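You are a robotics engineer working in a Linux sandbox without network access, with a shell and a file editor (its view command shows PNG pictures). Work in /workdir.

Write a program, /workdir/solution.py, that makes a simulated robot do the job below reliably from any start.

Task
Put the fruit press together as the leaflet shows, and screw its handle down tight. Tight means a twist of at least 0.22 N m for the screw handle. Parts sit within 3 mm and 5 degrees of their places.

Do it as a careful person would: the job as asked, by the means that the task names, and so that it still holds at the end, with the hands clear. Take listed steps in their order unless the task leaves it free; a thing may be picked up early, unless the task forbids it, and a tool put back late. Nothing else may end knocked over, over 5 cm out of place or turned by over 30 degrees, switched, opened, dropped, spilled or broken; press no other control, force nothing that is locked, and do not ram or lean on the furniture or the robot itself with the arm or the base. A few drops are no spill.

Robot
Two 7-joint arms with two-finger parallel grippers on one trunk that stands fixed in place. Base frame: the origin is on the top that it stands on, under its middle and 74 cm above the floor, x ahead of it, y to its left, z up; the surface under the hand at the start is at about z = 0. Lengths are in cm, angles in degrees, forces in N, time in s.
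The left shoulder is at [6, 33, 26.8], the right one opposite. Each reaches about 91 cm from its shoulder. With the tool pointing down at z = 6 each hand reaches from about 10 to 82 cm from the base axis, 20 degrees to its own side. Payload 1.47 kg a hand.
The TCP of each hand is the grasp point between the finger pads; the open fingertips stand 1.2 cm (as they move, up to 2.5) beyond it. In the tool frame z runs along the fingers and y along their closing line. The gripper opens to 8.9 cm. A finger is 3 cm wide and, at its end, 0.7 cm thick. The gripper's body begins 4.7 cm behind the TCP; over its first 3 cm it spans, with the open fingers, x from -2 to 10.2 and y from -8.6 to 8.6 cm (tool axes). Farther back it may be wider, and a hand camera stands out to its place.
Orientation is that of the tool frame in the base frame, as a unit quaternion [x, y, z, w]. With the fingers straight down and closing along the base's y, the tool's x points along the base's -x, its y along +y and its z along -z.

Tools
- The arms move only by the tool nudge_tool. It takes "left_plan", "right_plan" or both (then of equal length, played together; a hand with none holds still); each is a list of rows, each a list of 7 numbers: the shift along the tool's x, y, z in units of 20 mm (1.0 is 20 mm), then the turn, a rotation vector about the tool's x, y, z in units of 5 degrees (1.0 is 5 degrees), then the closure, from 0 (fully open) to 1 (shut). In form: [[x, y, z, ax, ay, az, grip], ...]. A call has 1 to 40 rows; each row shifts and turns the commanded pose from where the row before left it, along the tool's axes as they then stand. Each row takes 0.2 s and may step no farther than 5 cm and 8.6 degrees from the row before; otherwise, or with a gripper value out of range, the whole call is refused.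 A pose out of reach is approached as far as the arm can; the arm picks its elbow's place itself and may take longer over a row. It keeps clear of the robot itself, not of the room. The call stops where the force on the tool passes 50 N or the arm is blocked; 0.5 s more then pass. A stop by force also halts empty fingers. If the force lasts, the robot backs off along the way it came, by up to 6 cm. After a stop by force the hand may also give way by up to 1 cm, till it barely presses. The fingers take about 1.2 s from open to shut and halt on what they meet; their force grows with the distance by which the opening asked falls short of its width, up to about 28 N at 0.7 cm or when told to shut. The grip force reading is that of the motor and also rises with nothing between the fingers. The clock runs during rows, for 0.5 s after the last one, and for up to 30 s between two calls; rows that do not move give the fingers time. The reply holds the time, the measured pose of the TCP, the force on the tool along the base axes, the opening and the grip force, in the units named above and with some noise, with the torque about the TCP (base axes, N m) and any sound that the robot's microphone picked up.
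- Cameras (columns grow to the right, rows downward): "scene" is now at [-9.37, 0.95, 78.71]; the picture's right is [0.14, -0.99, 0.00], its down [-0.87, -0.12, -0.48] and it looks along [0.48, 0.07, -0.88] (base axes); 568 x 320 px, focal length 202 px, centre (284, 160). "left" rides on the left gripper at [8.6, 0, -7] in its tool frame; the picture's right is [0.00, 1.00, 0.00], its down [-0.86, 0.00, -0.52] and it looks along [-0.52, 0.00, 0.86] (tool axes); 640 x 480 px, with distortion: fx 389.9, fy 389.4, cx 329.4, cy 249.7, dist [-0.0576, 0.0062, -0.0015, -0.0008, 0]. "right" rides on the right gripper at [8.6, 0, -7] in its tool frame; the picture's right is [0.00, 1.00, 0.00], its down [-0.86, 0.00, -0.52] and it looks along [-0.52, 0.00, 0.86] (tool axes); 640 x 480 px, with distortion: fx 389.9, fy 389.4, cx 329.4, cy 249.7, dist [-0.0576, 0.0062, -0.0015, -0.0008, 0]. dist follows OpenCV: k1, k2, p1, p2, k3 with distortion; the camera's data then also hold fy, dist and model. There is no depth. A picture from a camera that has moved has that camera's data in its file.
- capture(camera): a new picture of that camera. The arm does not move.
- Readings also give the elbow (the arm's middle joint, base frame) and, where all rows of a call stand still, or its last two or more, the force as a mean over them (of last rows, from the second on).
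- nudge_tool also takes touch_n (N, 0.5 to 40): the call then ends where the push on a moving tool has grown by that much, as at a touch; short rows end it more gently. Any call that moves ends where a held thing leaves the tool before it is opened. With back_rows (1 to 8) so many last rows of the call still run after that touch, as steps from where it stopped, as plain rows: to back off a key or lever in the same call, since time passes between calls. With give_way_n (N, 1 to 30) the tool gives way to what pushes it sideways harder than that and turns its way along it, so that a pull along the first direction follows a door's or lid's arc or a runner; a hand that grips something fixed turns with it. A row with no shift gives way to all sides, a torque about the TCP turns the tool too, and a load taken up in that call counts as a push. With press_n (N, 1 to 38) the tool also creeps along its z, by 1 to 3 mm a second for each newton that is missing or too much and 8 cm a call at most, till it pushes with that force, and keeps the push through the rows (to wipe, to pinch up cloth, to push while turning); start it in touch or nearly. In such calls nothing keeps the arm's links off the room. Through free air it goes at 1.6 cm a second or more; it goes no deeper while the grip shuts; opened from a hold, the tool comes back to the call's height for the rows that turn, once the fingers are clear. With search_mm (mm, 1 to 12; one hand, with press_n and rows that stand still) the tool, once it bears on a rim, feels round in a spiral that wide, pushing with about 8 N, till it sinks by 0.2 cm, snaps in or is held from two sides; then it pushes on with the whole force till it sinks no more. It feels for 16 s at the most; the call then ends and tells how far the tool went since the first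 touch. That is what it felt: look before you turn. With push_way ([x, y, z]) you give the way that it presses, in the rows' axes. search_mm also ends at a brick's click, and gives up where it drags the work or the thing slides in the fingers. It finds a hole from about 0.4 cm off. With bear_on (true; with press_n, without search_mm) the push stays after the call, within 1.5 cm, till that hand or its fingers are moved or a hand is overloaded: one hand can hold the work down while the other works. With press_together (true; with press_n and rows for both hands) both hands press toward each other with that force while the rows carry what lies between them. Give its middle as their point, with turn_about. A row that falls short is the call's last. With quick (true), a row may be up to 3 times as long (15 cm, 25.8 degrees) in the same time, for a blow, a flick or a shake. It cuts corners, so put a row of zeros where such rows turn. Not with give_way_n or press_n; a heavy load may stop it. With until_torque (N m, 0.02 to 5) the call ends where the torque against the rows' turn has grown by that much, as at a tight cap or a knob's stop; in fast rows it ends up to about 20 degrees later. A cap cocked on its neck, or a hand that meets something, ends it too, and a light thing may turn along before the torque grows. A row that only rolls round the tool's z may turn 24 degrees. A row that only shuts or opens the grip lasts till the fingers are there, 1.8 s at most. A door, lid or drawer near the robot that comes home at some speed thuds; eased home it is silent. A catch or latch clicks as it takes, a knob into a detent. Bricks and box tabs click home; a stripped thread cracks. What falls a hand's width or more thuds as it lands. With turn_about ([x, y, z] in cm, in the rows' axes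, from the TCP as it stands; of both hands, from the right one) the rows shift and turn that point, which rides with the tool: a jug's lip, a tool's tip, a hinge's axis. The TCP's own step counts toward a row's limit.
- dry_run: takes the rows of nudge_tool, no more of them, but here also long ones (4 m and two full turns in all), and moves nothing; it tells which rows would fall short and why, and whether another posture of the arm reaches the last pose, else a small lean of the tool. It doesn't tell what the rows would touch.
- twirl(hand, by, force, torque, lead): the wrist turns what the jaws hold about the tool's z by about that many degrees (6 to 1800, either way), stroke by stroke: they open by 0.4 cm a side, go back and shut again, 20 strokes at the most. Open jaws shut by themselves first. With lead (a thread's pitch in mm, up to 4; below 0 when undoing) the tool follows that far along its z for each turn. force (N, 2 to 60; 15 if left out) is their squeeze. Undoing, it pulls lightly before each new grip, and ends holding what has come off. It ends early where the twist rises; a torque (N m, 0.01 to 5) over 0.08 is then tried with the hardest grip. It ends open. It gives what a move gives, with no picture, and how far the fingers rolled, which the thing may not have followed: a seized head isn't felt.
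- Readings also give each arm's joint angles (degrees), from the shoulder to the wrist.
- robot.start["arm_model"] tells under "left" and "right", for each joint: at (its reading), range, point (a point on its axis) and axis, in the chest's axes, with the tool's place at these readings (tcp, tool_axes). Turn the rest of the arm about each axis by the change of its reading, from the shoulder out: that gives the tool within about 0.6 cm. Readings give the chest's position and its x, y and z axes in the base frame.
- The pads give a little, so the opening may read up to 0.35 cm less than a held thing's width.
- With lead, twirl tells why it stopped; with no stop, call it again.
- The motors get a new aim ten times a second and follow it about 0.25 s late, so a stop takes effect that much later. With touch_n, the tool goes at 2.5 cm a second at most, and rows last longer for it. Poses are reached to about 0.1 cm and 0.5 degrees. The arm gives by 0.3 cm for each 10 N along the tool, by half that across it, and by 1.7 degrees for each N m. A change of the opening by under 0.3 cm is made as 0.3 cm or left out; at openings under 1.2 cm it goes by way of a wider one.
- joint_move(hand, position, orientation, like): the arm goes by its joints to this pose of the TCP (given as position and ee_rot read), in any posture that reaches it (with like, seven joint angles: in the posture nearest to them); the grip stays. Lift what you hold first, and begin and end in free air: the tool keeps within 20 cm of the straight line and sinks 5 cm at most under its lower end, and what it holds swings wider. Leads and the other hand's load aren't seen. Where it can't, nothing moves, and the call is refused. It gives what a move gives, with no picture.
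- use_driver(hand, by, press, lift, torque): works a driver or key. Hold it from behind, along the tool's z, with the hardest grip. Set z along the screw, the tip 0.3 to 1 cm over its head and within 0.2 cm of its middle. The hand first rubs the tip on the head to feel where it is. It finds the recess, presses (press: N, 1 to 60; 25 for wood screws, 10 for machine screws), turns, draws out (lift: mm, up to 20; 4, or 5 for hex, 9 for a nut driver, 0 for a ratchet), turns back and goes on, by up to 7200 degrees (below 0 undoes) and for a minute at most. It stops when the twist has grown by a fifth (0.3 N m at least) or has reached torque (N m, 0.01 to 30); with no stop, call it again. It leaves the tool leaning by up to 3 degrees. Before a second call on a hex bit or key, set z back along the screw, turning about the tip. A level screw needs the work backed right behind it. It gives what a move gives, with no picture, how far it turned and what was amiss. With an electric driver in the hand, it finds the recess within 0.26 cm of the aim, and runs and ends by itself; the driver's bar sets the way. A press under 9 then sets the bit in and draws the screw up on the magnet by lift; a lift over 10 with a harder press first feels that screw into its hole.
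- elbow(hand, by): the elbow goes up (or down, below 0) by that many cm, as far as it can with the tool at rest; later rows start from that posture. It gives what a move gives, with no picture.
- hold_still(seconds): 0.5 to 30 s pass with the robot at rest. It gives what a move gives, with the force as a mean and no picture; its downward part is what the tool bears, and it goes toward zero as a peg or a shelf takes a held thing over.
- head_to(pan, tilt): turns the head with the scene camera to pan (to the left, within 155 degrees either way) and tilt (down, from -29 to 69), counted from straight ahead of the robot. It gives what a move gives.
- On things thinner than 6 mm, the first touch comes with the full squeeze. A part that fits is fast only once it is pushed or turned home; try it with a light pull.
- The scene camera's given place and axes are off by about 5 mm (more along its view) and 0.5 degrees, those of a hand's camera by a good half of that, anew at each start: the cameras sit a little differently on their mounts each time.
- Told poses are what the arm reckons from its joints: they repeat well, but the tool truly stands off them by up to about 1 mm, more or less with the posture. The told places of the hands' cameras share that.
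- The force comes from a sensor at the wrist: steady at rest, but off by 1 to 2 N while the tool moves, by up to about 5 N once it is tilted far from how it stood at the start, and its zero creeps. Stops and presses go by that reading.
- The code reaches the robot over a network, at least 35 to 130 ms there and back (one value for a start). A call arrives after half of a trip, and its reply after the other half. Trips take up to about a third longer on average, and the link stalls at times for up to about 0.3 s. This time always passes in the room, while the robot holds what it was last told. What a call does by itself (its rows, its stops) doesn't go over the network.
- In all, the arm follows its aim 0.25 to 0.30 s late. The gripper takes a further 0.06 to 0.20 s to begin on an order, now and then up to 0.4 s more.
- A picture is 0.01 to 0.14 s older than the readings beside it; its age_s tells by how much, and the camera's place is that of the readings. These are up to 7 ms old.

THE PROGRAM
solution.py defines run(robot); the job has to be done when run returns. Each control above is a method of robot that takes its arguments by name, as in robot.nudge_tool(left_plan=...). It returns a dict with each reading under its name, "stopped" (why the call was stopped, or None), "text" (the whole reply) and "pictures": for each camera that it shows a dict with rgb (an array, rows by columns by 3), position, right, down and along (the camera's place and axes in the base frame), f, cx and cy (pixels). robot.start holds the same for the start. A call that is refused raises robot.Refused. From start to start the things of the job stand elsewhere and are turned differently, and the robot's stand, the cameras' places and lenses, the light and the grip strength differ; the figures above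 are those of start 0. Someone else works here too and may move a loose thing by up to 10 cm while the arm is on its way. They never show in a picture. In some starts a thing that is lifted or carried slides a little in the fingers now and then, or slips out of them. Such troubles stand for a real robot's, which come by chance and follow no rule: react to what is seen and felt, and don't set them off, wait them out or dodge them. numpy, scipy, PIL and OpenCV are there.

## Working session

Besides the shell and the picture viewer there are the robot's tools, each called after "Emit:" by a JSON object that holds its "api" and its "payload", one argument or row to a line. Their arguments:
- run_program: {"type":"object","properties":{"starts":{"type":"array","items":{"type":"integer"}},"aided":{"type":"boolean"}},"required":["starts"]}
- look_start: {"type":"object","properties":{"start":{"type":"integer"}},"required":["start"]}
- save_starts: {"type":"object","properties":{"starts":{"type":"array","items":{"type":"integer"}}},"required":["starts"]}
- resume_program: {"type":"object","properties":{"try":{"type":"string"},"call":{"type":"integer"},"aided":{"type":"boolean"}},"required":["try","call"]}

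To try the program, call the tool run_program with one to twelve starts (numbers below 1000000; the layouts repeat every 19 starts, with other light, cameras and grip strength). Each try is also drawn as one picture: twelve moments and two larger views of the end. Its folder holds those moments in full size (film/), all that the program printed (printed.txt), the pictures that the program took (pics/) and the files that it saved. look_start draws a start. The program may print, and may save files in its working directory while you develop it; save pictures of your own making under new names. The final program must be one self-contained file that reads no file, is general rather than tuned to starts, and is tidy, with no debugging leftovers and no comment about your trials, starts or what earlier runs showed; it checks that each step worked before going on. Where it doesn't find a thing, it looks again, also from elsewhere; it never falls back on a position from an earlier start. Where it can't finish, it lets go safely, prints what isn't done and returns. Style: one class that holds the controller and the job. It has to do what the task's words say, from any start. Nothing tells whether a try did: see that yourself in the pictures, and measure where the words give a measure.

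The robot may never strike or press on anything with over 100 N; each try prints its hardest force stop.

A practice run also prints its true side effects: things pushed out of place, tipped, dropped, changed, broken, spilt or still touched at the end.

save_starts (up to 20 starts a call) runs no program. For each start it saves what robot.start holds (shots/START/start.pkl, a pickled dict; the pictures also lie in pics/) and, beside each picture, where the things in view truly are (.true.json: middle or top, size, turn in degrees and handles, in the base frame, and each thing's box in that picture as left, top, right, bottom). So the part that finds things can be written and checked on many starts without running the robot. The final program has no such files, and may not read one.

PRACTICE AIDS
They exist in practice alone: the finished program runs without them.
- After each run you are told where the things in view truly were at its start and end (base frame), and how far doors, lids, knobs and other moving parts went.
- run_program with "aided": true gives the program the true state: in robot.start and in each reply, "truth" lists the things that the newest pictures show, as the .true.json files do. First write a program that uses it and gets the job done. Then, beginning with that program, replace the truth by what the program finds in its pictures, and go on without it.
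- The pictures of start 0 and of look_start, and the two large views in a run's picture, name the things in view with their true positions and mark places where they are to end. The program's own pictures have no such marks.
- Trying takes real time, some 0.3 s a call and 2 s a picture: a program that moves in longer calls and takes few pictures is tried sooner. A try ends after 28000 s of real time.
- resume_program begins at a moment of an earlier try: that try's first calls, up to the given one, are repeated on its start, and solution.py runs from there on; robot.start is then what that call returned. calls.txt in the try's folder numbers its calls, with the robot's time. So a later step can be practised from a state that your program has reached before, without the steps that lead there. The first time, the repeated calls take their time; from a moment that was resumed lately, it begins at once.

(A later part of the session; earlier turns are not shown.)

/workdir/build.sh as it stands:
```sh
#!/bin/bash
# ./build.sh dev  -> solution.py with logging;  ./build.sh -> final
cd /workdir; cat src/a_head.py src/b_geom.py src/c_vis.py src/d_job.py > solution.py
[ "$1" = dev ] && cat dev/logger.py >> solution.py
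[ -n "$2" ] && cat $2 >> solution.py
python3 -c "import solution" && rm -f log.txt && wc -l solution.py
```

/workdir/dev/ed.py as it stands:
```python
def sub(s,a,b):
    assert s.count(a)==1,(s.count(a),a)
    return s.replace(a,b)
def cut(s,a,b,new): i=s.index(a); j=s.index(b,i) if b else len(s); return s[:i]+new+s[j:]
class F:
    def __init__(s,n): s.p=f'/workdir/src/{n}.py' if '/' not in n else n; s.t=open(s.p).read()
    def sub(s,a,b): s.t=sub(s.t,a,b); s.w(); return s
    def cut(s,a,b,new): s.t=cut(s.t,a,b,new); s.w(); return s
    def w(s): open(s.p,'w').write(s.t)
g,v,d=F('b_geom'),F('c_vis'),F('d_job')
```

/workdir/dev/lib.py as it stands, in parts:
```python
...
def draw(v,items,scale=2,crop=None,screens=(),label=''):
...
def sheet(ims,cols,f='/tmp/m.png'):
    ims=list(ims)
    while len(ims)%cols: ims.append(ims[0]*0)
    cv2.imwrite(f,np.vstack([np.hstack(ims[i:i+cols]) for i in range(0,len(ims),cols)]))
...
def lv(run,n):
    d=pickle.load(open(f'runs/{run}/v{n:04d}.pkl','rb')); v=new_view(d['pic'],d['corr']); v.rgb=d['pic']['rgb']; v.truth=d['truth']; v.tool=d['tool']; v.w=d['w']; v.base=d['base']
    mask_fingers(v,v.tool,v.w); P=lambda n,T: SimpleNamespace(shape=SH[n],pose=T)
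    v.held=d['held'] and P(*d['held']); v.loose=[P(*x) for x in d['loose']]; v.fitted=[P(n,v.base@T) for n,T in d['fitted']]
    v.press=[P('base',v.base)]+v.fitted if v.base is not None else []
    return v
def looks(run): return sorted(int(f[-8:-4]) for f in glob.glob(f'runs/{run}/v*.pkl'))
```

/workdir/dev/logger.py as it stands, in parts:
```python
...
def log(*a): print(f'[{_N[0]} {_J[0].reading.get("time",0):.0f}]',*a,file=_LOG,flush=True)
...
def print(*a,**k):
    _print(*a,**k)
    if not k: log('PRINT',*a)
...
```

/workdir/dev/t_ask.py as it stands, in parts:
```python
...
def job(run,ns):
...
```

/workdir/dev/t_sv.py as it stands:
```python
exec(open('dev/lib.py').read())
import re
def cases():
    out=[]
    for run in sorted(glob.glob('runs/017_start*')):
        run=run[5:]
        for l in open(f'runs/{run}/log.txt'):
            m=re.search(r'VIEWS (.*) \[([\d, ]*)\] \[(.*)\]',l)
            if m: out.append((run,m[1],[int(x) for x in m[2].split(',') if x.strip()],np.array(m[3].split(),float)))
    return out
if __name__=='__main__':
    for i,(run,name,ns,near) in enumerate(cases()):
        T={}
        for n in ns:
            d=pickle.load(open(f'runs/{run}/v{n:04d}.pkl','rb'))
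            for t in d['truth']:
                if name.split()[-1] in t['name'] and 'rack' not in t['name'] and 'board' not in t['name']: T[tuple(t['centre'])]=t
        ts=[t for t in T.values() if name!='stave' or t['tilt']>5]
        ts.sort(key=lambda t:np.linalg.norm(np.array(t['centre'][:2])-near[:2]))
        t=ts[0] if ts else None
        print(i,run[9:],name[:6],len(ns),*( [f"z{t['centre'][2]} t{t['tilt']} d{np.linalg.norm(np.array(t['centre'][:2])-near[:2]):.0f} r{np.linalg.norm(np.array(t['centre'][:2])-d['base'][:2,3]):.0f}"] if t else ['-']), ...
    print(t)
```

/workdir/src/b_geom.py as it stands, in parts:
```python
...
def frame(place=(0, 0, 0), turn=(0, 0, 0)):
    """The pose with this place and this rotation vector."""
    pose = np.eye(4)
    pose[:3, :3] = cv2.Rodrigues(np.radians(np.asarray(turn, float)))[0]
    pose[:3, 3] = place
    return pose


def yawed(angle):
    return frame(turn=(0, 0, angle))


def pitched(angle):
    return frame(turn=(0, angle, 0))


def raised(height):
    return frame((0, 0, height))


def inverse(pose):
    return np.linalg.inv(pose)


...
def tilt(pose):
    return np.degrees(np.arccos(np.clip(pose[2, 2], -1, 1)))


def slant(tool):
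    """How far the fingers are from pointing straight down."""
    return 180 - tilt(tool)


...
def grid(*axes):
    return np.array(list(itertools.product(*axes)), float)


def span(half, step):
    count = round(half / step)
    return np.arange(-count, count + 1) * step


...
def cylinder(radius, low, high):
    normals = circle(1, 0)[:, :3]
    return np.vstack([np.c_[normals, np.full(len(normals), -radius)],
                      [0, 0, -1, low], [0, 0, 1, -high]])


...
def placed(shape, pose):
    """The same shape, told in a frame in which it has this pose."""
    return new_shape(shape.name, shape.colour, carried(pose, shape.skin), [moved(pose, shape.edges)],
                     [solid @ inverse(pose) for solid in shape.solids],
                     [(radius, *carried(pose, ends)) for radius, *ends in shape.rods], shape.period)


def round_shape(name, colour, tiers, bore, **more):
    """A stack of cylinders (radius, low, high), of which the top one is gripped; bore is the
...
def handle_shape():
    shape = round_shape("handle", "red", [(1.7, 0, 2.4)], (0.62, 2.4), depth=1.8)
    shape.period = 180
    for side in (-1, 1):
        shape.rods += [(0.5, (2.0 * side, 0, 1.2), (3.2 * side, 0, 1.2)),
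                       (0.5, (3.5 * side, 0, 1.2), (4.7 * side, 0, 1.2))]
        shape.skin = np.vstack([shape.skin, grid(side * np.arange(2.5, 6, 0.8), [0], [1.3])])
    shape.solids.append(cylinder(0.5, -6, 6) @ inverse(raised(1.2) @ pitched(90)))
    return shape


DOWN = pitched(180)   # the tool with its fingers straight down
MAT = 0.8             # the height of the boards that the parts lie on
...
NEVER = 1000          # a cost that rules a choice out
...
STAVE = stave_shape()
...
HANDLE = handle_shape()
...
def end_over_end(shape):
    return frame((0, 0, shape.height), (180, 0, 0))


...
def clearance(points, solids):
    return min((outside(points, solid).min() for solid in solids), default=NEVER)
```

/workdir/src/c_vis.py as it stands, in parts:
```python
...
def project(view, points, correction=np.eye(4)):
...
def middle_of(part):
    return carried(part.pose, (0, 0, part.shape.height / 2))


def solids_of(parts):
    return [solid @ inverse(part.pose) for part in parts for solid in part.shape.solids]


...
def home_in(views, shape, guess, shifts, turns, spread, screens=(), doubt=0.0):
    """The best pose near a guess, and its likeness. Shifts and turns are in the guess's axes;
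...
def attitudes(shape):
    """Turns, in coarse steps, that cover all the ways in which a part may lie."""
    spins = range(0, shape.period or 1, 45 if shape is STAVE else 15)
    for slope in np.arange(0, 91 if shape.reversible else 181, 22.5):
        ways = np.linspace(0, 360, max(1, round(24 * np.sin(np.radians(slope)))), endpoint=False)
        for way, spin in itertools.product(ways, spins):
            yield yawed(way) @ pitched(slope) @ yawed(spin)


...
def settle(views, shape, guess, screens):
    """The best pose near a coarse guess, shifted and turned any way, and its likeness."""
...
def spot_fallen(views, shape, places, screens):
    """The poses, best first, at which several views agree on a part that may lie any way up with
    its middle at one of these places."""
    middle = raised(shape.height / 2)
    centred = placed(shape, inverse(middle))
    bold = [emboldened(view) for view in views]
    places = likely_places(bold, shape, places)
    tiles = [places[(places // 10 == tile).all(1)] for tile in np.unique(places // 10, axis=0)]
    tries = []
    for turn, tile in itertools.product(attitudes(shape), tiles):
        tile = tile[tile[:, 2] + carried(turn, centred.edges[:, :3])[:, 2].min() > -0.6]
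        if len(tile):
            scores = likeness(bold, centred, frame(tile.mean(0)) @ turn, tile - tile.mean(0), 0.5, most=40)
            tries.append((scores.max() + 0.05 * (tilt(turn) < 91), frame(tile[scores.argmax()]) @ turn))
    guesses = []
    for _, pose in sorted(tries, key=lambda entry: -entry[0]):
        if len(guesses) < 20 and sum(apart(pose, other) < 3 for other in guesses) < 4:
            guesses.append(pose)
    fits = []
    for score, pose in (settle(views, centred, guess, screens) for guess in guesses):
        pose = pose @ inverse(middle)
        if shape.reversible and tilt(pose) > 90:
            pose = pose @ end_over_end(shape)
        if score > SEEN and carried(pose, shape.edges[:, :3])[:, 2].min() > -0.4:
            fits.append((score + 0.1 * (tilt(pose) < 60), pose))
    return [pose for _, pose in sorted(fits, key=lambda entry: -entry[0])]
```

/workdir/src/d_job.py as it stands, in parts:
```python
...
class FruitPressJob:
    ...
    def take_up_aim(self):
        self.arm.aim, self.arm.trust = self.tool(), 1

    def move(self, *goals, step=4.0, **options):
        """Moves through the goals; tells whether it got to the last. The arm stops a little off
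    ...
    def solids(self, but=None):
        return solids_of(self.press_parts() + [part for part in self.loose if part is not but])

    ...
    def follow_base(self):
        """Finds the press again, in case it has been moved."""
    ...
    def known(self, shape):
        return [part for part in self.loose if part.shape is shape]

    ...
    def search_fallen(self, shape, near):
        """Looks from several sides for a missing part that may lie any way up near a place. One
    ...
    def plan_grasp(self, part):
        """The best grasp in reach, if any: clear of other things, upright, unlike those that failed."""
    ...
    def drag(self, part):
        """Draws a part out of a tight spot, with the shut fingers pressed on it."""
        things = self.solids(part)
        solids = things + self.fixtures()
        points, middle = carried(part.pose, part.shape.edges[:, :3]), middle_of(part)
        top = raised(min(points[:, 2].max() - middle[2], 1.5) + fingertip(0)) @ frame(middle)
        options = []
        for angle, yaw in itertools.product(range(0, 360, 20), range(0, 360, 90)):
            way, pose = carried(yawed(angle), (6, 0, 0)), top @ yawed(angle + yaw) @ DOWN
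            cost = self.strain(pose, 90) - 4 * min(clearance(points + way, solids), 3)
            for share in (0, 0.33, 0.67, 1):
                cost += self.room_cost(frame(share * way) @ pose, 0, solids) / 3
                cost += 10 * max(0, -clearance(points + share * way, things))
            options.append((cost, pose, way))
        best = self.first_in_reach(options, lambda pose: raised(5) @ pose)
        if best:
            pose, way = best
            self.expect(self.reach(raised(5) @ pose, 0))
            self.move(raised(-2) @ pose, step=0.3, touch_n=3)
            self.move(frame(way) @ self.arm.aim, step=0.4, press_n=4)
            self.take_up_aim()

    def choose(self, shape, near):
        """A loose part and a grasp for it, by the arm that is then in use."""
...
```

```bash
cd /workdir; sed -n '/DROP handle/,$p' runs/022_start71/log.txt | sed -E 's/ J \[.*E \[[^]]*\]//; s/ +/ /g' | grep -v "\] [lr] [0-9]* \[" | cut -c1-170 | head -30; echo; sed -n '/DROP handle/,$p' runs/022_start66/log.txt | sed -E 's/ J \[.*E \[[^]]*\]//; s/ +/ /g' | grep -v "\] [lr] [0-9]* \[" | cut -c1-170 | head -40
```

```text
[710 1220] DROP handle 7 12 [31.68 2.69 22.59]
[710 1220] PRINT Trying again, since the handle was let go.
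[713 1223] fit is_seated handle 0.03 [-0.26 0.21 -0.01] [ 0.21 0.14 -0.82]
[717 1228] fit is_seated handle 0.02 [-0.16 -0.18 0.22] [1.23 0.67 0.47]
[720 1232] fit is_seated handle 0.03 [0.02 0.25 0.33] [ 0.04 -1.81 0.36]
[720 1232] SEATED handle False
[732 1249] FALLEN handle near [31.62 2.66] [25.42 -3.02 1.61] t80; truth [25.4, -2.8, 1.7] t90
[733 1249] GRASP right handle [25.98 -1.99 1.4 ] h-164.3 t80.3 M 3.4 wound 1 slant 39 alpha 60 dry 248
[735 1288] r 4 {'touch_n': 10} [26.48, -8.55, 7.2] F [0.4, -0.7, 0.3] Mz 0.03 w 4.56
[736 1295] fit approach handle 0.58 [-0.04 -0.04 -0.03] [ 0.06 -0.13 -0.03]
[737 1295] r 14 {'touch_n': 8} [25.59, -6.38, 4.43] F [0.7, -1.2, 2.3] Mz 0.03 w 4.61 stopped in row 12 (right hand): the force on the tool changed by as much as was aske
[737 1299] PRINT Trying again, since the fingers missed the handle.
[741 1301] r 0 {'hand': 'right', 'by': 23.88} [26.64, -8.69, 7.48] F [0.8, -1.0, 0.5] Mz 0.05 w 5.47 right hand out of reach, approached as far as the arm can: row 1
[753 1321] FALLEN handle near [26.63 -8.69] [25.45 -2.94 1.59] t84; truth [25.4, -2.8, 1.7] t90
[754 1321] GRASP right handle [26.01 -1.88 1.46] h-151.8 t83.8 M 3.4 wound 0 slant 51 alpha 75 dry 253
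[756 1357] r 5 {'touch_n': 10} [28.76, -8.16, 6.23] F [0.7, -1.3, 0.5] Mz -0.02 w 4.56
[757 1365] fit approach handle 0.59 [-0.05 -0.04 -0.05] [ 0.01 -0.13 0.03]
[758 1365] r 40 {'touch_n': 8} [28.81, -8.19, 5.77] F [2.3, -2.5, 0.4] Mz -0.33 w 4.56 stopped in row 10 (right hand): the force on the tool changed by as much as was ask
[758 1369] PRINT Trying again, since the fingers missed the handle.
[767 1382] r 0 {'hand': 'right', 'by': 8.079999999999998} [35.02, -6.81, 28.27] F [0.1, -0.1, -0.1] Mz 0.03 w 8.88
[775 1396] FALLEN handle near [31.55 -7.06] [25.45 -3. 1.82] t81; truth [25.4, -2.8, 1.7] t90
[776 1396] GRASP right handle [25.97 -1.93 1.63] h-165.4 t81.0 M 3.4 wound 2 slant 52 alpha 75 dry 258
[778 1432] r 5 {'touch_n': 10} [29.16, -7.89, 6.47] F [0.8, -1.0, 0.1] Mz 0.0 w 4.63
[779 1440] fit approach handle 0.49 [-0.06 0.05 -0.02] [-0.23 -0.31 0.29]
[780 1440] r 40 {'touch_n': 8} [29.1, -7.99, 6.04] F [0.8, -1.4, -0.5] Mz -0.09 w 4.63 stopped in row 9 (right hand): the force on the tool changed by as much as was aske
[780 1443] PRINT Trying again, since the fingers missed the handle.
[789 1457] r 0 {'hand': 'right', 'by': 9.689999999999998} [35.43, -6.77, 28.18] F [-0.1, -0.4, 0.0] Mz 0.01 w 8.88
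[797 1471] FALLEN handle near [31.99 -6.87] [25.54 -2.79 1.64] t90; truth [25.4, -2.8, 1.7] t90
[798 1471] GRASP right handle [25. -3.87 1.64] h-116.6 t90.0 M 2.4 wound 89 slant 39 alpha 90 dry 263
[800 1509] r 4 {'touch_n': 10} [19.68, 0.12, 6.66] F [-0.5, 0.8, -0.7] Mz 0.0 w 3.6

[577 1024] DROP handle 2 12 [ 26.09 -24.02 22.52]
[577 1024] PRINT Trying again, since the handle was let go.
[580 1026] fit is_seated handle 0.00 [0. 0. 0.] [ 0. 0. -0.]
[584 1032] fit is_seated handle 0.03 [0.16 0.14 0.54] [-0.3 0.29 -0.55]
[587 1036] fit is_seated handle 0.04 [-0.1 0.26 0.42] [2.47 0.67 0.72]
[587 1036] SEATED handle False
[599 1050] FALLEN handle near [ 26.15 -23.97] [ 28.88 -24.11 2.31] t90; truth [28.9, -24.2, 2.5] t90
[600 1050] GRASP right handle [ 27.71 -23.84 2.3 ] h-13.6 t89.7 M 2.4 wound 121 slant 27 alpha 90 dry 161
[602 1086] r 4 {'touch_n': 10} [27.98, -27.97, 8.47] F [0.7, -0.3, -0.5] Mz 0.04 w 3.6
[603 1092] fit approach handle 0.55 [ 0.03 -0.02 0.09] [-0.13 0.08 -0. ]
[604 1092] r 14 {'touch_n': 8} [28.64, -25.73, 3.7] F [0.6, -0.9, -0.6] Mz 0.06 w 3.6
[610 1102] fit see_load handle 0.48 [-0.24 0.1 -0.01] [-0.04 -2. 1.62]
[610 1102] fit see_load base 0.78 [-0.08 -0. 0. ] [0. 0. 0.03]
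[610 1102] LOAD handle base moved [-0.08 -0. 0. 0. 0. 0.03]
[613 1108] r 37 {'touch_n': 6} [18.1, -7.73, 4.49] F [0.9, -1.1, -2.8] Mz -0.1 w 2.39
[614 1116] r 17 {'touch_n': 3} [18.11, -7.75, 3.11] F [0.7, -1.4, -0.3] Mz -0.11 w 2.39 stopped in row 17 (right hand): the force on the tool changed by as much as was as
[619 1123] SETDOWN peek [17.33 -9.42 1.93] t145z2.1 t141z2.0 t180z1.2
[632 1141] FALLEN handle near [18.13 -4.41] [17.12 -7.9 1.01] t0; truth [17.3, -7.9, 1.2] t180
[633 1141] GRASP right handle [17.12 -7.89 -0.19] h17.5 t0.4 P 3.4 wound 49 slant 0 alpha 0 dry 168
[635 1178] r 4 {'touch_n': 10} [17.08, -7.96, 8.13] F [0.6, -0.4, -0.6] Mz -0.01 w 4.56
[636 1184] fit approach handle 0.77 [0.09 0.02 0.06] [-0.09 0.25 -0.16]
[637 1184] r 14 {'touch_n': 8} [17.18, -7.86, 3.01] F [0.9, -0.6, -0.7] Mz 0.01 w 4.56
[640 1190] SEAT handle [ 0. 0. 15.8] h-45.0 t0.0 gap 0
[642 1194] fit see_load handle 0.67 [-0.06 0.07 0.02] [ 0.06 -0. 0.1 ]
[642 1194] fit see_load base 0.87 [0.02 0.02 0. ] [0. 0. 0.01]
[642 1194] LOAD handle base moved [0.02 0.02 0. 0. 0. 0.01]
[644 1195] r 5 {'touch_n': 5} [32.29, -4.68, 18.62] F [1.1, -0.2, -2.9] Mz 0.01 w 3.4
[647 1199] fit is_seated handle 0.28 [0.18 0.01 0.11] [ 1.15 2.71 -0.62]
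[651 1204] fit is_seated handle 0.82 [-0.01 0.04 -1.11] [ 0.99 -0.64 -1.66]
[654 1208] fit is_seated handle 0.85 [-0.06 0.02 -0.92] [ 1.39 0.64 -0.32]
[654 1208] SEATED handle False
[668 1208] GRASP left handle [32.28 -4.6 14.86] h-46.1 t1.5 none dry 185
[669 1208] GRASP right handle [32.28 -4.6 14.86] h-46.1 t1.5 P 3.4 wound 93 slant 2 alpha 0 dry 186
[671 1212] fit approach handle 0.78 [ 0.07 -0.04 -0.11] [-0.03 0.03 0.2 ]
[673 1214] r 7 {'touch_n': 8} [32.31, -4.7, 17.83] F [0.4, -0.7, -0.6] Mz 0.01 w 5.4
[676 1218] SEAT handle [ 0. 0. 15.8] h-45.0 t0.0 gap 0
[678 1219] fit see_load handle 0.68 [0.03 0.07 0.06] [ 0.1 -2.68 0.04]
[678 1219] fit see_load base 0.86 [ 0.01 -0.01 0. ] [ 0. 0. -0.01]
[678 1219] LOAD handle base moved [ 0.01 -0.01 0. 0. 0. -0.01]
[680 1220] r 5 {'touch_n': 5} [32.31, -4.8, 19.35] F [0.7, -0.8, -2.8] Mz 0.0 w 3.4 stopped in row 4 (right hand): the force on the tool changed by as much as was asked; 
```

```bash
cd /workdir; for f in $(grep -l "slipped" runs/01[1-6]*/log.txt runs/02*/log.txt); do echo "$f: $(grep -B3 -m3 'slipped' $f | grep -E 'leaves|left the|slipped|stopped' | sed -E 's/ J \[.*E \[[^]]*\]//; s/ F \[[^]]*\]//; s/ +/ /g; s/PRINT Trying again, since//; s/\((left|right) hand\)//' | cut -c1-105 | tr '\n' '|')"; done
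```

```text
runs/014_start20/log.txt: [216 304] r 13 [30.35, -13.05, 20.83] Mz 0.01 w 0.0 J [95, -46, -47, 146, -34, 72, -66] stopped in row 5 |[216 306]  the hoop slipped out of the fingers.|
runs/015_start40/log.txt: [157 241] l 17 [46.8, 26.31, 14.6] Mz -0.01 w 0.0 stopped in row 1 : the held thing left the tool; the co|[157 242]  the stave slipped out of the fingers.|
runs/015_start41/log.txt: [91 140] l 19 [29.41, -0.17, 29.84] Mz 0.0 w 0.0 heard: thud stopped in row 16 : the held thing left the |[91 144]  the stave slipped out of the fingers.|[167 253] l 3 [46.72, 29.02, 13.83] Mz -0.02 w 0.0 stopped in row 3 : the held thing left the tool; the c|[167 254]  the stave slipped out of the fingers.|
runs/016_start48/log.txt: [276 417] r 14 [27.39, -21.9, 22.07] Mz 0.02 w 0.0 heard: thud stopped in row 6 : the held thing left the|[276 419]  the washer slipped out of the fingers.|
runs/016_start49/log.txt: [180 260] l 19 [41.43, 17.83, 29.94] Mz -0.02 w 0.0 heard: thud stopped in row 11 : the held thing left t|[180 263]  the stave slipped out of the fingers.|
runs/016_start50/log.txt: [118 174] l 3 [44.69, 23.5, 13.81] Mz -0.01 w 0.0 stopped in row 3 : the held thing left the tool; the co|[118 176]  the stave slipped out of the fingers.|[307 434] r 14 [26.21, -27.25, 21.74] Mz 0.0 w 0.0 stopped in row 5 : the held thing left the tool; the c|[307 436]  the washer slipped out of the fingers.|
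runs/020_start57/log.txt: [382 625] l 3 [47.29, 31.92, 13.9] Mz 0.03 w 0.35 stopped in row 3 : the held thing left the tool; the co|[382 626]  the stave slipped out of the fingers.|[633 1176] l 3 [29.49, 29.89, 13.92] Mz 0.02 w 0.0 stopped in row 3 : the held thing left the tool; the c|[633 1178]  the stave slipped out of the fingers.|
```

```bash
cd /workdir; cat > /tmp/th.py <<'E'
exec(open('dev/lib.py').read())
ims=[]
for run,n in (('022_start66',603),('022_start66',636),('022_start66',651),('022_start66',654),('022_start71',736),('022_start71',757),('022_start71',729),('022_start71',732)):
    w=lv(run,n); t=[t for t in w.truth if 'handle' in t['name']][0]
    print(n,t['centre'],t['tilt'],t.get('size'))
    u=project(w,np.array([t['centre']]))[0].astype(int); im=np.pad(w.rgb[...,::-1],((100,100),(100,100),(0,0)))
    r=100 if n in (603,636,736,757,651,654) else 60
    ims.append(cv2.resize(im[u[1]+100-r:u[1]+100+r,u[0]+100-r:u[0]+100+r],(330,330),interpolation=cv2.INTER_CUBIC))
sheet(ims,4)
E
python3 /tmp/th.py
```

```text
603 [28.9, -24.2, 2.5] 90 [12.0, 3.4, 2.4]
636 [17.3, -7.9, 1.2] 180 [12.0, 3.4, 2.4]
651 [32.3, -4.7, 16.0] 180 [12.0, 3.4, 2.4]
654 [32.3, -4.7, 16.0] 180 [12.0, 3.4, 2.4]
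736 [25.4, -2.8, 1.7] 90 [12.0, 3.4, 2.4]
757 [25.4, -2.8, 1.7] 90 [12.0, 3.4, 2.4]
729 [25.4, -2.8, 1.7] 90 [12.0, 3.4, 2.4]
732 [25.4, -2.8, 1.7] 90 [12.0, 3.4, 2.4]
```

View /tmp/m.png

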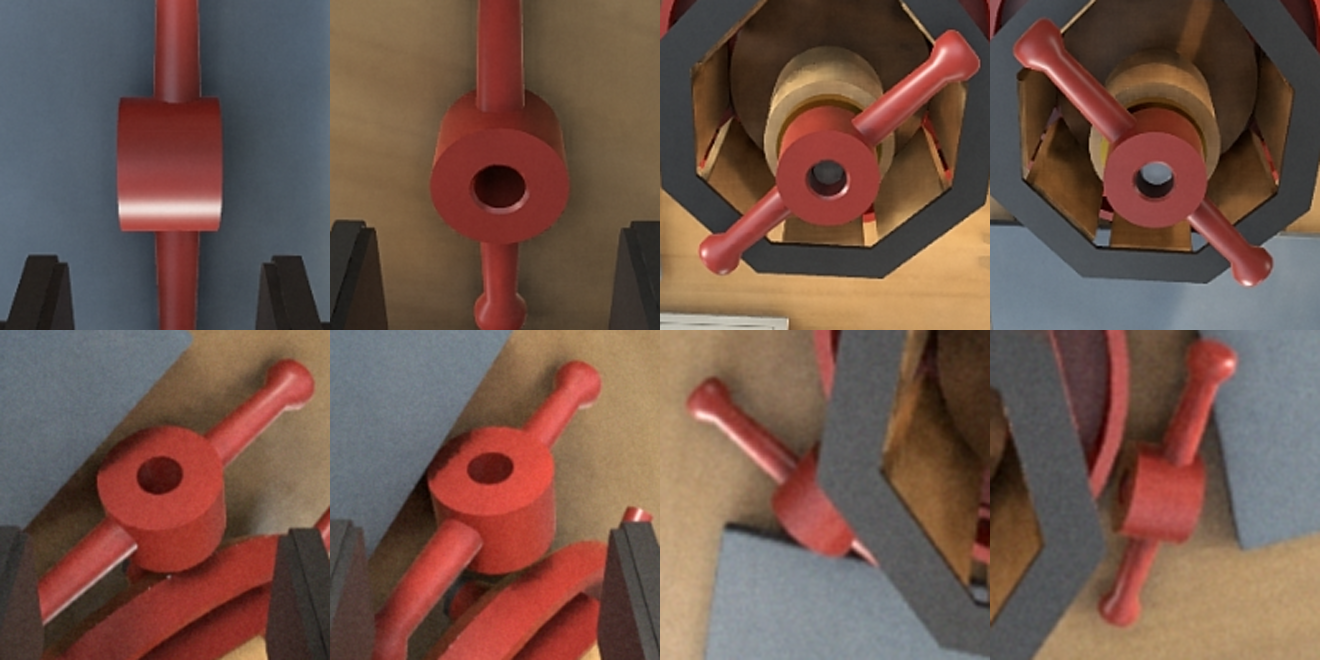

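```bash
cd /workdir; cat > /tmp/th2.py <<'E'
exec(open('dev/lib.py').read())
import re
def mk(z,r1,r2):
    s=round_shape("handle","red",[(1.7,0,2.4)],(0.62,2.4),depth=1.8); s.period=180
    for side in (-1,1):
        s.rods+=[(r1,(2.0*side,0,z),(3.2*side,0,z)),(r2,(3.5*side,0,z),(4.7*side,0,z))]
        s.skin=np.vstack([s.skin,grid(side*np.arange(2.5,6,0.8),[0],[z+.1])])
    s.solids.append(cylinder(0.45,-6,6)@inverse(raised(z)@pitched(90))); return s
C=[]
for run in ('016_start50','016_start48','021_start60','022_start94','016_start52','016_start54'):
    L=open(f'runs/{run}/log.txt').read()
    for n in re.findall(r'\[(\d+) \d+\]   fit approach handle 0\.[6-9]',L)[:1]:
        w=lv(run,int(n)); p=[p for p in w.loose if p.shape.name=='handle'][0]; C.append((w,p.pose))
    for n in re.findall(r'\[(\d+) \d+\]   fit see_handle',L)[-1:]:
        w=lv(run,int(n)); C.append((w,w.fitted[-1].pose))
for a in [(1.2,.5,.5),(1.3,.5,.5),(1.4,.5,.5),(1.5,.5,.5),(1.4,.52,.46),(1.4,.52,.42),(1.4,.55,.48),(1.4,.5,.44),(1.4,.48,.42)]:
    s=mk(*a); R=[home_in([w],s,T,grid(span(.4,.2),span(.4,.2),span(.4,.2)),[yawed(k) for k in span(12,4)],[.5,.5,.5,.5,.5,10]) for w,T in C]
    print(a,f'{np.mean([r[0] for r in R]):.3f}',np.array([r[1][2,3] for r in R]).round(2))
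E
python3 /tmp/th2.py
```

```text
(1.2, 0.5, 0.5) 0.775 [ 0.76 14.78  0.78 14.82  0.83 14.78  0.73 14.84  0.76 14.77  0.85 14.73]
(1.3, 0.5, 0.5) 0.780 [ 0.77 14.78  0.78 14.83  0.83 14.78  0.73 14.84  0.77 14.76  0.84 14.74]
(1.4, 0.5, 0.5) 0.783 [ 0.76 14.78  0.78 14.82  0.83 14.78  0.73 14.84  0.76 14.76  0.84 14.74]
(1.5, 0.5, 0.5) 0.788 [ 0.76 14.78  0.78 14.81  0.83 14.78  0.73 14.83  0.76 14.76  0.84 14.74]
(1.4, 0.52, 0.46) 0.776 [ 0.78 14.77  0.77 14.82  0.84 14.78  0.74 14.84  0.77 14.76  0.85 14.73]
(1.4, 0.52, 0.42) 0.784 [ 0.76 14.78  0.77 14.82  0.83 14.77  0.74 14.84  0.76 14.77  0.84 14.75]
(1.4, 0.55, 0.48) 0.779 [ 0.77 14.77  0.78 14.82  0.84 14.78  0.74 14.85  0.77 14.76  0.85 14.74]
(1.4, 0.5, 0.44) 0.784 [ 0.78 14.78  0.76 14.82  0.84 14.78  0.74 14.84  0.76 14.76  0.84 14.74]
(1.4, 0.48, 0.42) 0.800 [ 0.75 14.78  0.77 14.83  0.83 14.77  0.73 14.84  0.76 14.77  0.82 14.74]
```

```bash
cd /workdir; cat > /tmp/th3.py <<'E'
exec(open('/tmp/th2.py').read().split("C=[]")[0])
S=[]
for run,ns,h in (('022_start66',[590,593,596,599],603),('022_start66',[623,626,629,632],636),('022_start71',[723,726,729,732],736),('022_start71',[788,791,794,797],801)):
    Ls=looks(run); ns=[min(Ls,key=lambda x:abs(x-n)) for n in ns]; w=lv(run,h); T=[p for p in w.loose if p.shape.name=='handle'][0].pose
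    S.append(([lv(run,n) for n in ns],w,T))
for a in [(1.2,.5,.5),(1.4,.5,.5),(1.4,.5,.42),(1.4,.48,.42),(1.4,.46,.4),(1.45,.48,.42),(1.5,.48,.42)]:
    s=mk(*a); o=''
    for V,w,T in S:
        for F in (np.eye(4),end_over_end(s)):
            P=T@F; scr=solids_of(w.press)
            m=raised(1.2); sc,P=settle(V,placed(s,inverse(m)),P@m,scr); P=P@inverse(m)
            s2,_=home_in([w],s,P,grid(*[span(0.2,0.2)]*3),[np.eye(4)],[0.03,0.03,0.03,0.3,0.3,0.3],scr)
            o+=f' {sc:.2f}/{s2:.2f} t{tilt(P):.0f}'
        o+=' |'
    print(a,o)
E
python3 /tmp/th3.py
```

```text
(1.2, 0.5, 0.5)  0.62/0.65 t89 0.73/0.47 t89 | 0.88/0.76 t0 0.85/0.82 t180 | 0.74/0.58 t81 0.75/0.51 t100 | 0.70/0.40 t88 0.75/0.56 t90 |
(1.4, 0.5, 0.5)  0.86/0.75 t90 0.66/0.40 t90 | 0.86/0.76 t1 0.86/0.83 t180 | 0.79/0.82 t88 0.63/0.44 t103 | 0.64/0.66 t90 0.86/0.69 t90 |
(1.4, 0.5, 0.42)  0.84/0.68 t89 0.67/0.37 t89 | 0.85/0.73 t1 0.85/0.81 t180 | 0.74/0.78 t88 0.66/0.41 t99 | 0.66/0.82 t90 0.82/0.74 t90 |
(1.4, 0.48, 0.42)  0.83/0.68 t89 0.67/0.34 t89 | 0.84/0.73 t1 0.84/0.77 t180 | 0.74/0.72 t87 0.66/0.42 t99 | 0.65/0.81 t90 0.82/0.73 t90 |
(1.4, 0.46, 0.4)  0.79/0.54 t89 0.70/0.66 t90 | 0.86/0.77 t1 0.83/0.78 t180 | 0.72/0.69 t89 0.62/0.30 t99 | 0.65/0.79 t90 0.80/0.76 t90 |
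(1.45, 0.48, 0.42)  0.82/0.70 t89 0.69/0.55 t90 | 0.84/0.72 t1 0.84/0.77 t180 | 0.73/0.77 t89 0.60/0.22 t98 | 0.65/0.72 t90 0.79/0.71 t90 |
(1.5, 0.48, 0.42)  0.80/0.83 t90 0.66/0.47 t90 | 0.83/0.73 t0 0.83/0.76 t180 | 0.72/0.83 t89 0.60/0.22 t98 | 0.56/0.42 t86 0.79/0.71 t90 |
```

```bash
cd /workdir; python3 - <<'E'
exec(open('dev/ed.py').read())
g.cut('''    shape.period = 180
''','''    return shape


DOWN''','''    shape.period, shape.reversible = 180, False
    for side in (-1, 1):
        shape.rods += [(0.5, (2.0 * side, 0, 1.4), (3.2 * side, 0, 1.4)),
                       (0.48, (3.5 * side, 0, 1.4), (4.7 * side, 0, 1.4))]
        shape.skin = np.vstack([shape.skin, grid(side * np.arange(2.5, 6, 0.8), [0], [1.5])])
    shape.solids.append(cylinder(0.48, -6, 6) @ inverse(raised(1.4) @ pitched(90)))
''')
v.sub('''    fits = []
    for score, pose in (settle''','''    if shape is HANDLE:   # only the height of its bar tells its two faces apart
        guesses = guesses[:10] + [guess @ frame(turn=(180, 0, 0)) for guess in guesses[:10]]
    fits = []
    for score, pose in (settle''')
d.sub('''                cost += 10 * max(0, -clearance(points + share * way, things))
''','''                overlap = max(0, -clearance(points + share * way, things))
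                cost += 10 * overlap + NEVER * (overlap > 0.45)
''')
d.sub('''            self.move(frame(way) @ self.arm.aim, step=0.4, press_n=4)
            self.take_up_aim()
''','''            self.move(frame(way) @ self.arm.aim, step=0.4, press_n=4)
            self.take_up_aim()
            self.follow_base()
''')
E
cat > /tmp/t3.py <<'E'
import sys; sys.argv=['x','[]']
exec(open('dev/t_ask.py').read())
def near4(run,ns): Ls=looks(run); return [min(Ls,key=lambda x:abs(x-n)) for n in ns]
for run,ns,near in (('022_start66',[590,593,596,599],(26,-24)),('022_start71',[723,726,729,732],(31.6,2.7))):
    j,V=job(run,near4(run,ns)); j.arm=j.arms[1]; t0=time.process_time(); j.search_fallen(HANDLE,np.array([*near,20]))
    for p in j.known(HANDLE):
        gr=j.plan_grasp(p); print(run,round(time.process_time()-t0),middle_of(p),p.pose[:3,2],gr and (gr.proper,gr.width,round(slant(p.pose@gr.tool)),round(slant(inverse(gr.hold)))))
j,V=job('022_start70',near4('022_start70',[214,217,220,223])); j.search_fallen(STAVE,np.array([30.7,12,20]))
p=[p for p in j.loose if p.exact][0]; print(middle_of(p),len(j.fitted),j.plan_grasp(p))
j.first_in_reach=lambda o,b: print(sorted(x[0] for x in o)[:3]); j.drag(p)
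sheet([draw(w,[(STAVE,p.pose)],crop=160,screens=j.solids(p)) for w in V],4)
print([i for i,c in enumerate(C) if c[1]=='handle'])
E
python3 /tmp/t3.py; grep -h "DRAG" runs/019*/log.txt runs/020*/log.txt runs/022_start71/log.txt | cut -c1-80
```

```text
022_start66 86 [ 28.875 -24.109   2.268] [ 0.975 -0.223  0.007] (False, 2.4, 24, 90)
022_start71 104 [25.522 -2.853  1.642] [-0.459 -0.887  0.041] (False, 2.4, 54, 90)
[36.394 15.013  7.696] 8 None
[np.float64(1084.764188081164), np.float64(1090.1131024538504), np.float64(1090.5080276444035)]
[8, 17, 25, 34, 43, 53, 63, 72]
[553 1055] DRAG [46.84  8.82  0.47] [47.6  12.87  6.18]
[630 1045] DRAG [14.55 22.33  0.37] [29.97 62.04 29.98]
[653 1110] DRAG [37.85 22.61  1.24] [33.83 22.71  6.96]
[242 422] DRAG [41.68 36.69  2.4 ] [35.84 36.7   4.68]
[262 484] DRAG [41.48 36.58  2.38] [35.59 36.54  4.96]
[282 546] DRAG [40.78 36.45  2.39] [35.27 34.45  4.96]
```

View /tmp/m.png

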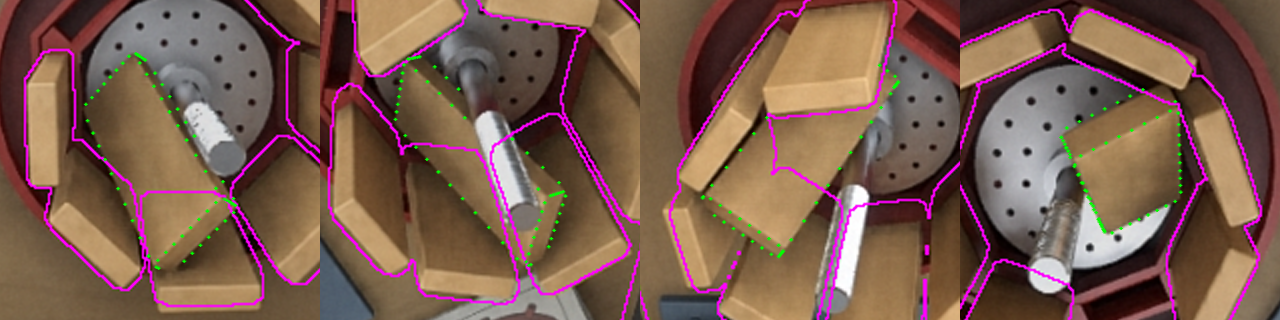

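```bash
cd /workdir; python3 - <<'E'
exec(open('dev/ed.py').read())
v.sub('''    """Turns, in coarse steps, that cover all the ways in which a part may lie."""''','''    """Turns, in coarse steps, that cover all the ways in which a part may look as it lies."""''')
v.sub("np.arange(0, 91 if shape.reversible else 181, 22.5)","np.arange(0, 91 if shape.reversible or shape is HANDLE else 181, 22.5)")
E
export OMP_NUM_THREADS=1; (python3 dev/t_ask.py "range(0,73,2)" > /tmp/a0.txt 2>&1 &) ; timeout 570 python3 dev/t_ask.py "range(1,73,2)" > /tmp/a1.txt 2>&1; cat /tmp/a0.txt /tmp/a1.txt | tr '\n' ';'
```

```text
0 siev 14s t121;2 stav 20s t1 t32 t81 t80 t67;4 hoop 54s t0;6 spac 9s t0 t2;8 hand 81s t1;10 stav 23s t90;12 pres 19s t0;14 spac 7s t0;16 wash 6s t1;18 stav 18s t0;20 pres 16s t0;22 spac 11s t90;24 wash 8s t1;26 siev 12s t179;28 stav 21s t58 t90 t72;30 hoop 71s t0;32 spac 9s t1;34 hand 88s t20!e0.2/139;36 stav 21s t90 t90;38 pres 19s t105;40 spac 8s t0;42 wash 4s t2;44 siev 9s t0;1 stav 22s t1;3 pres 16s t29;5 spac 10s t1;7 wash 6s t3;9 stav 18s t6;11 stav 23s t0 t89;13 hoop 54s t0;15 spac 7s t0 t0;17 hand 67s t1;19 stav 22s t90;21 hoop 73s t29;23 spac 11s t6 t90;25 hand 70s t1;27 stav 23s t0;29 pres 15s t0;31 spac 8s t1;33 wash 6s t20;35 stav 25s t89;37 stav 28s t89 t90 t89;
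```

```bash
cd /workdir; pkill -f t_ask; ./build.sh; cp -r src src_023; grep -n "log(\|DROP\|truth" solution.py | head
```

```text
1452 solution.py
```

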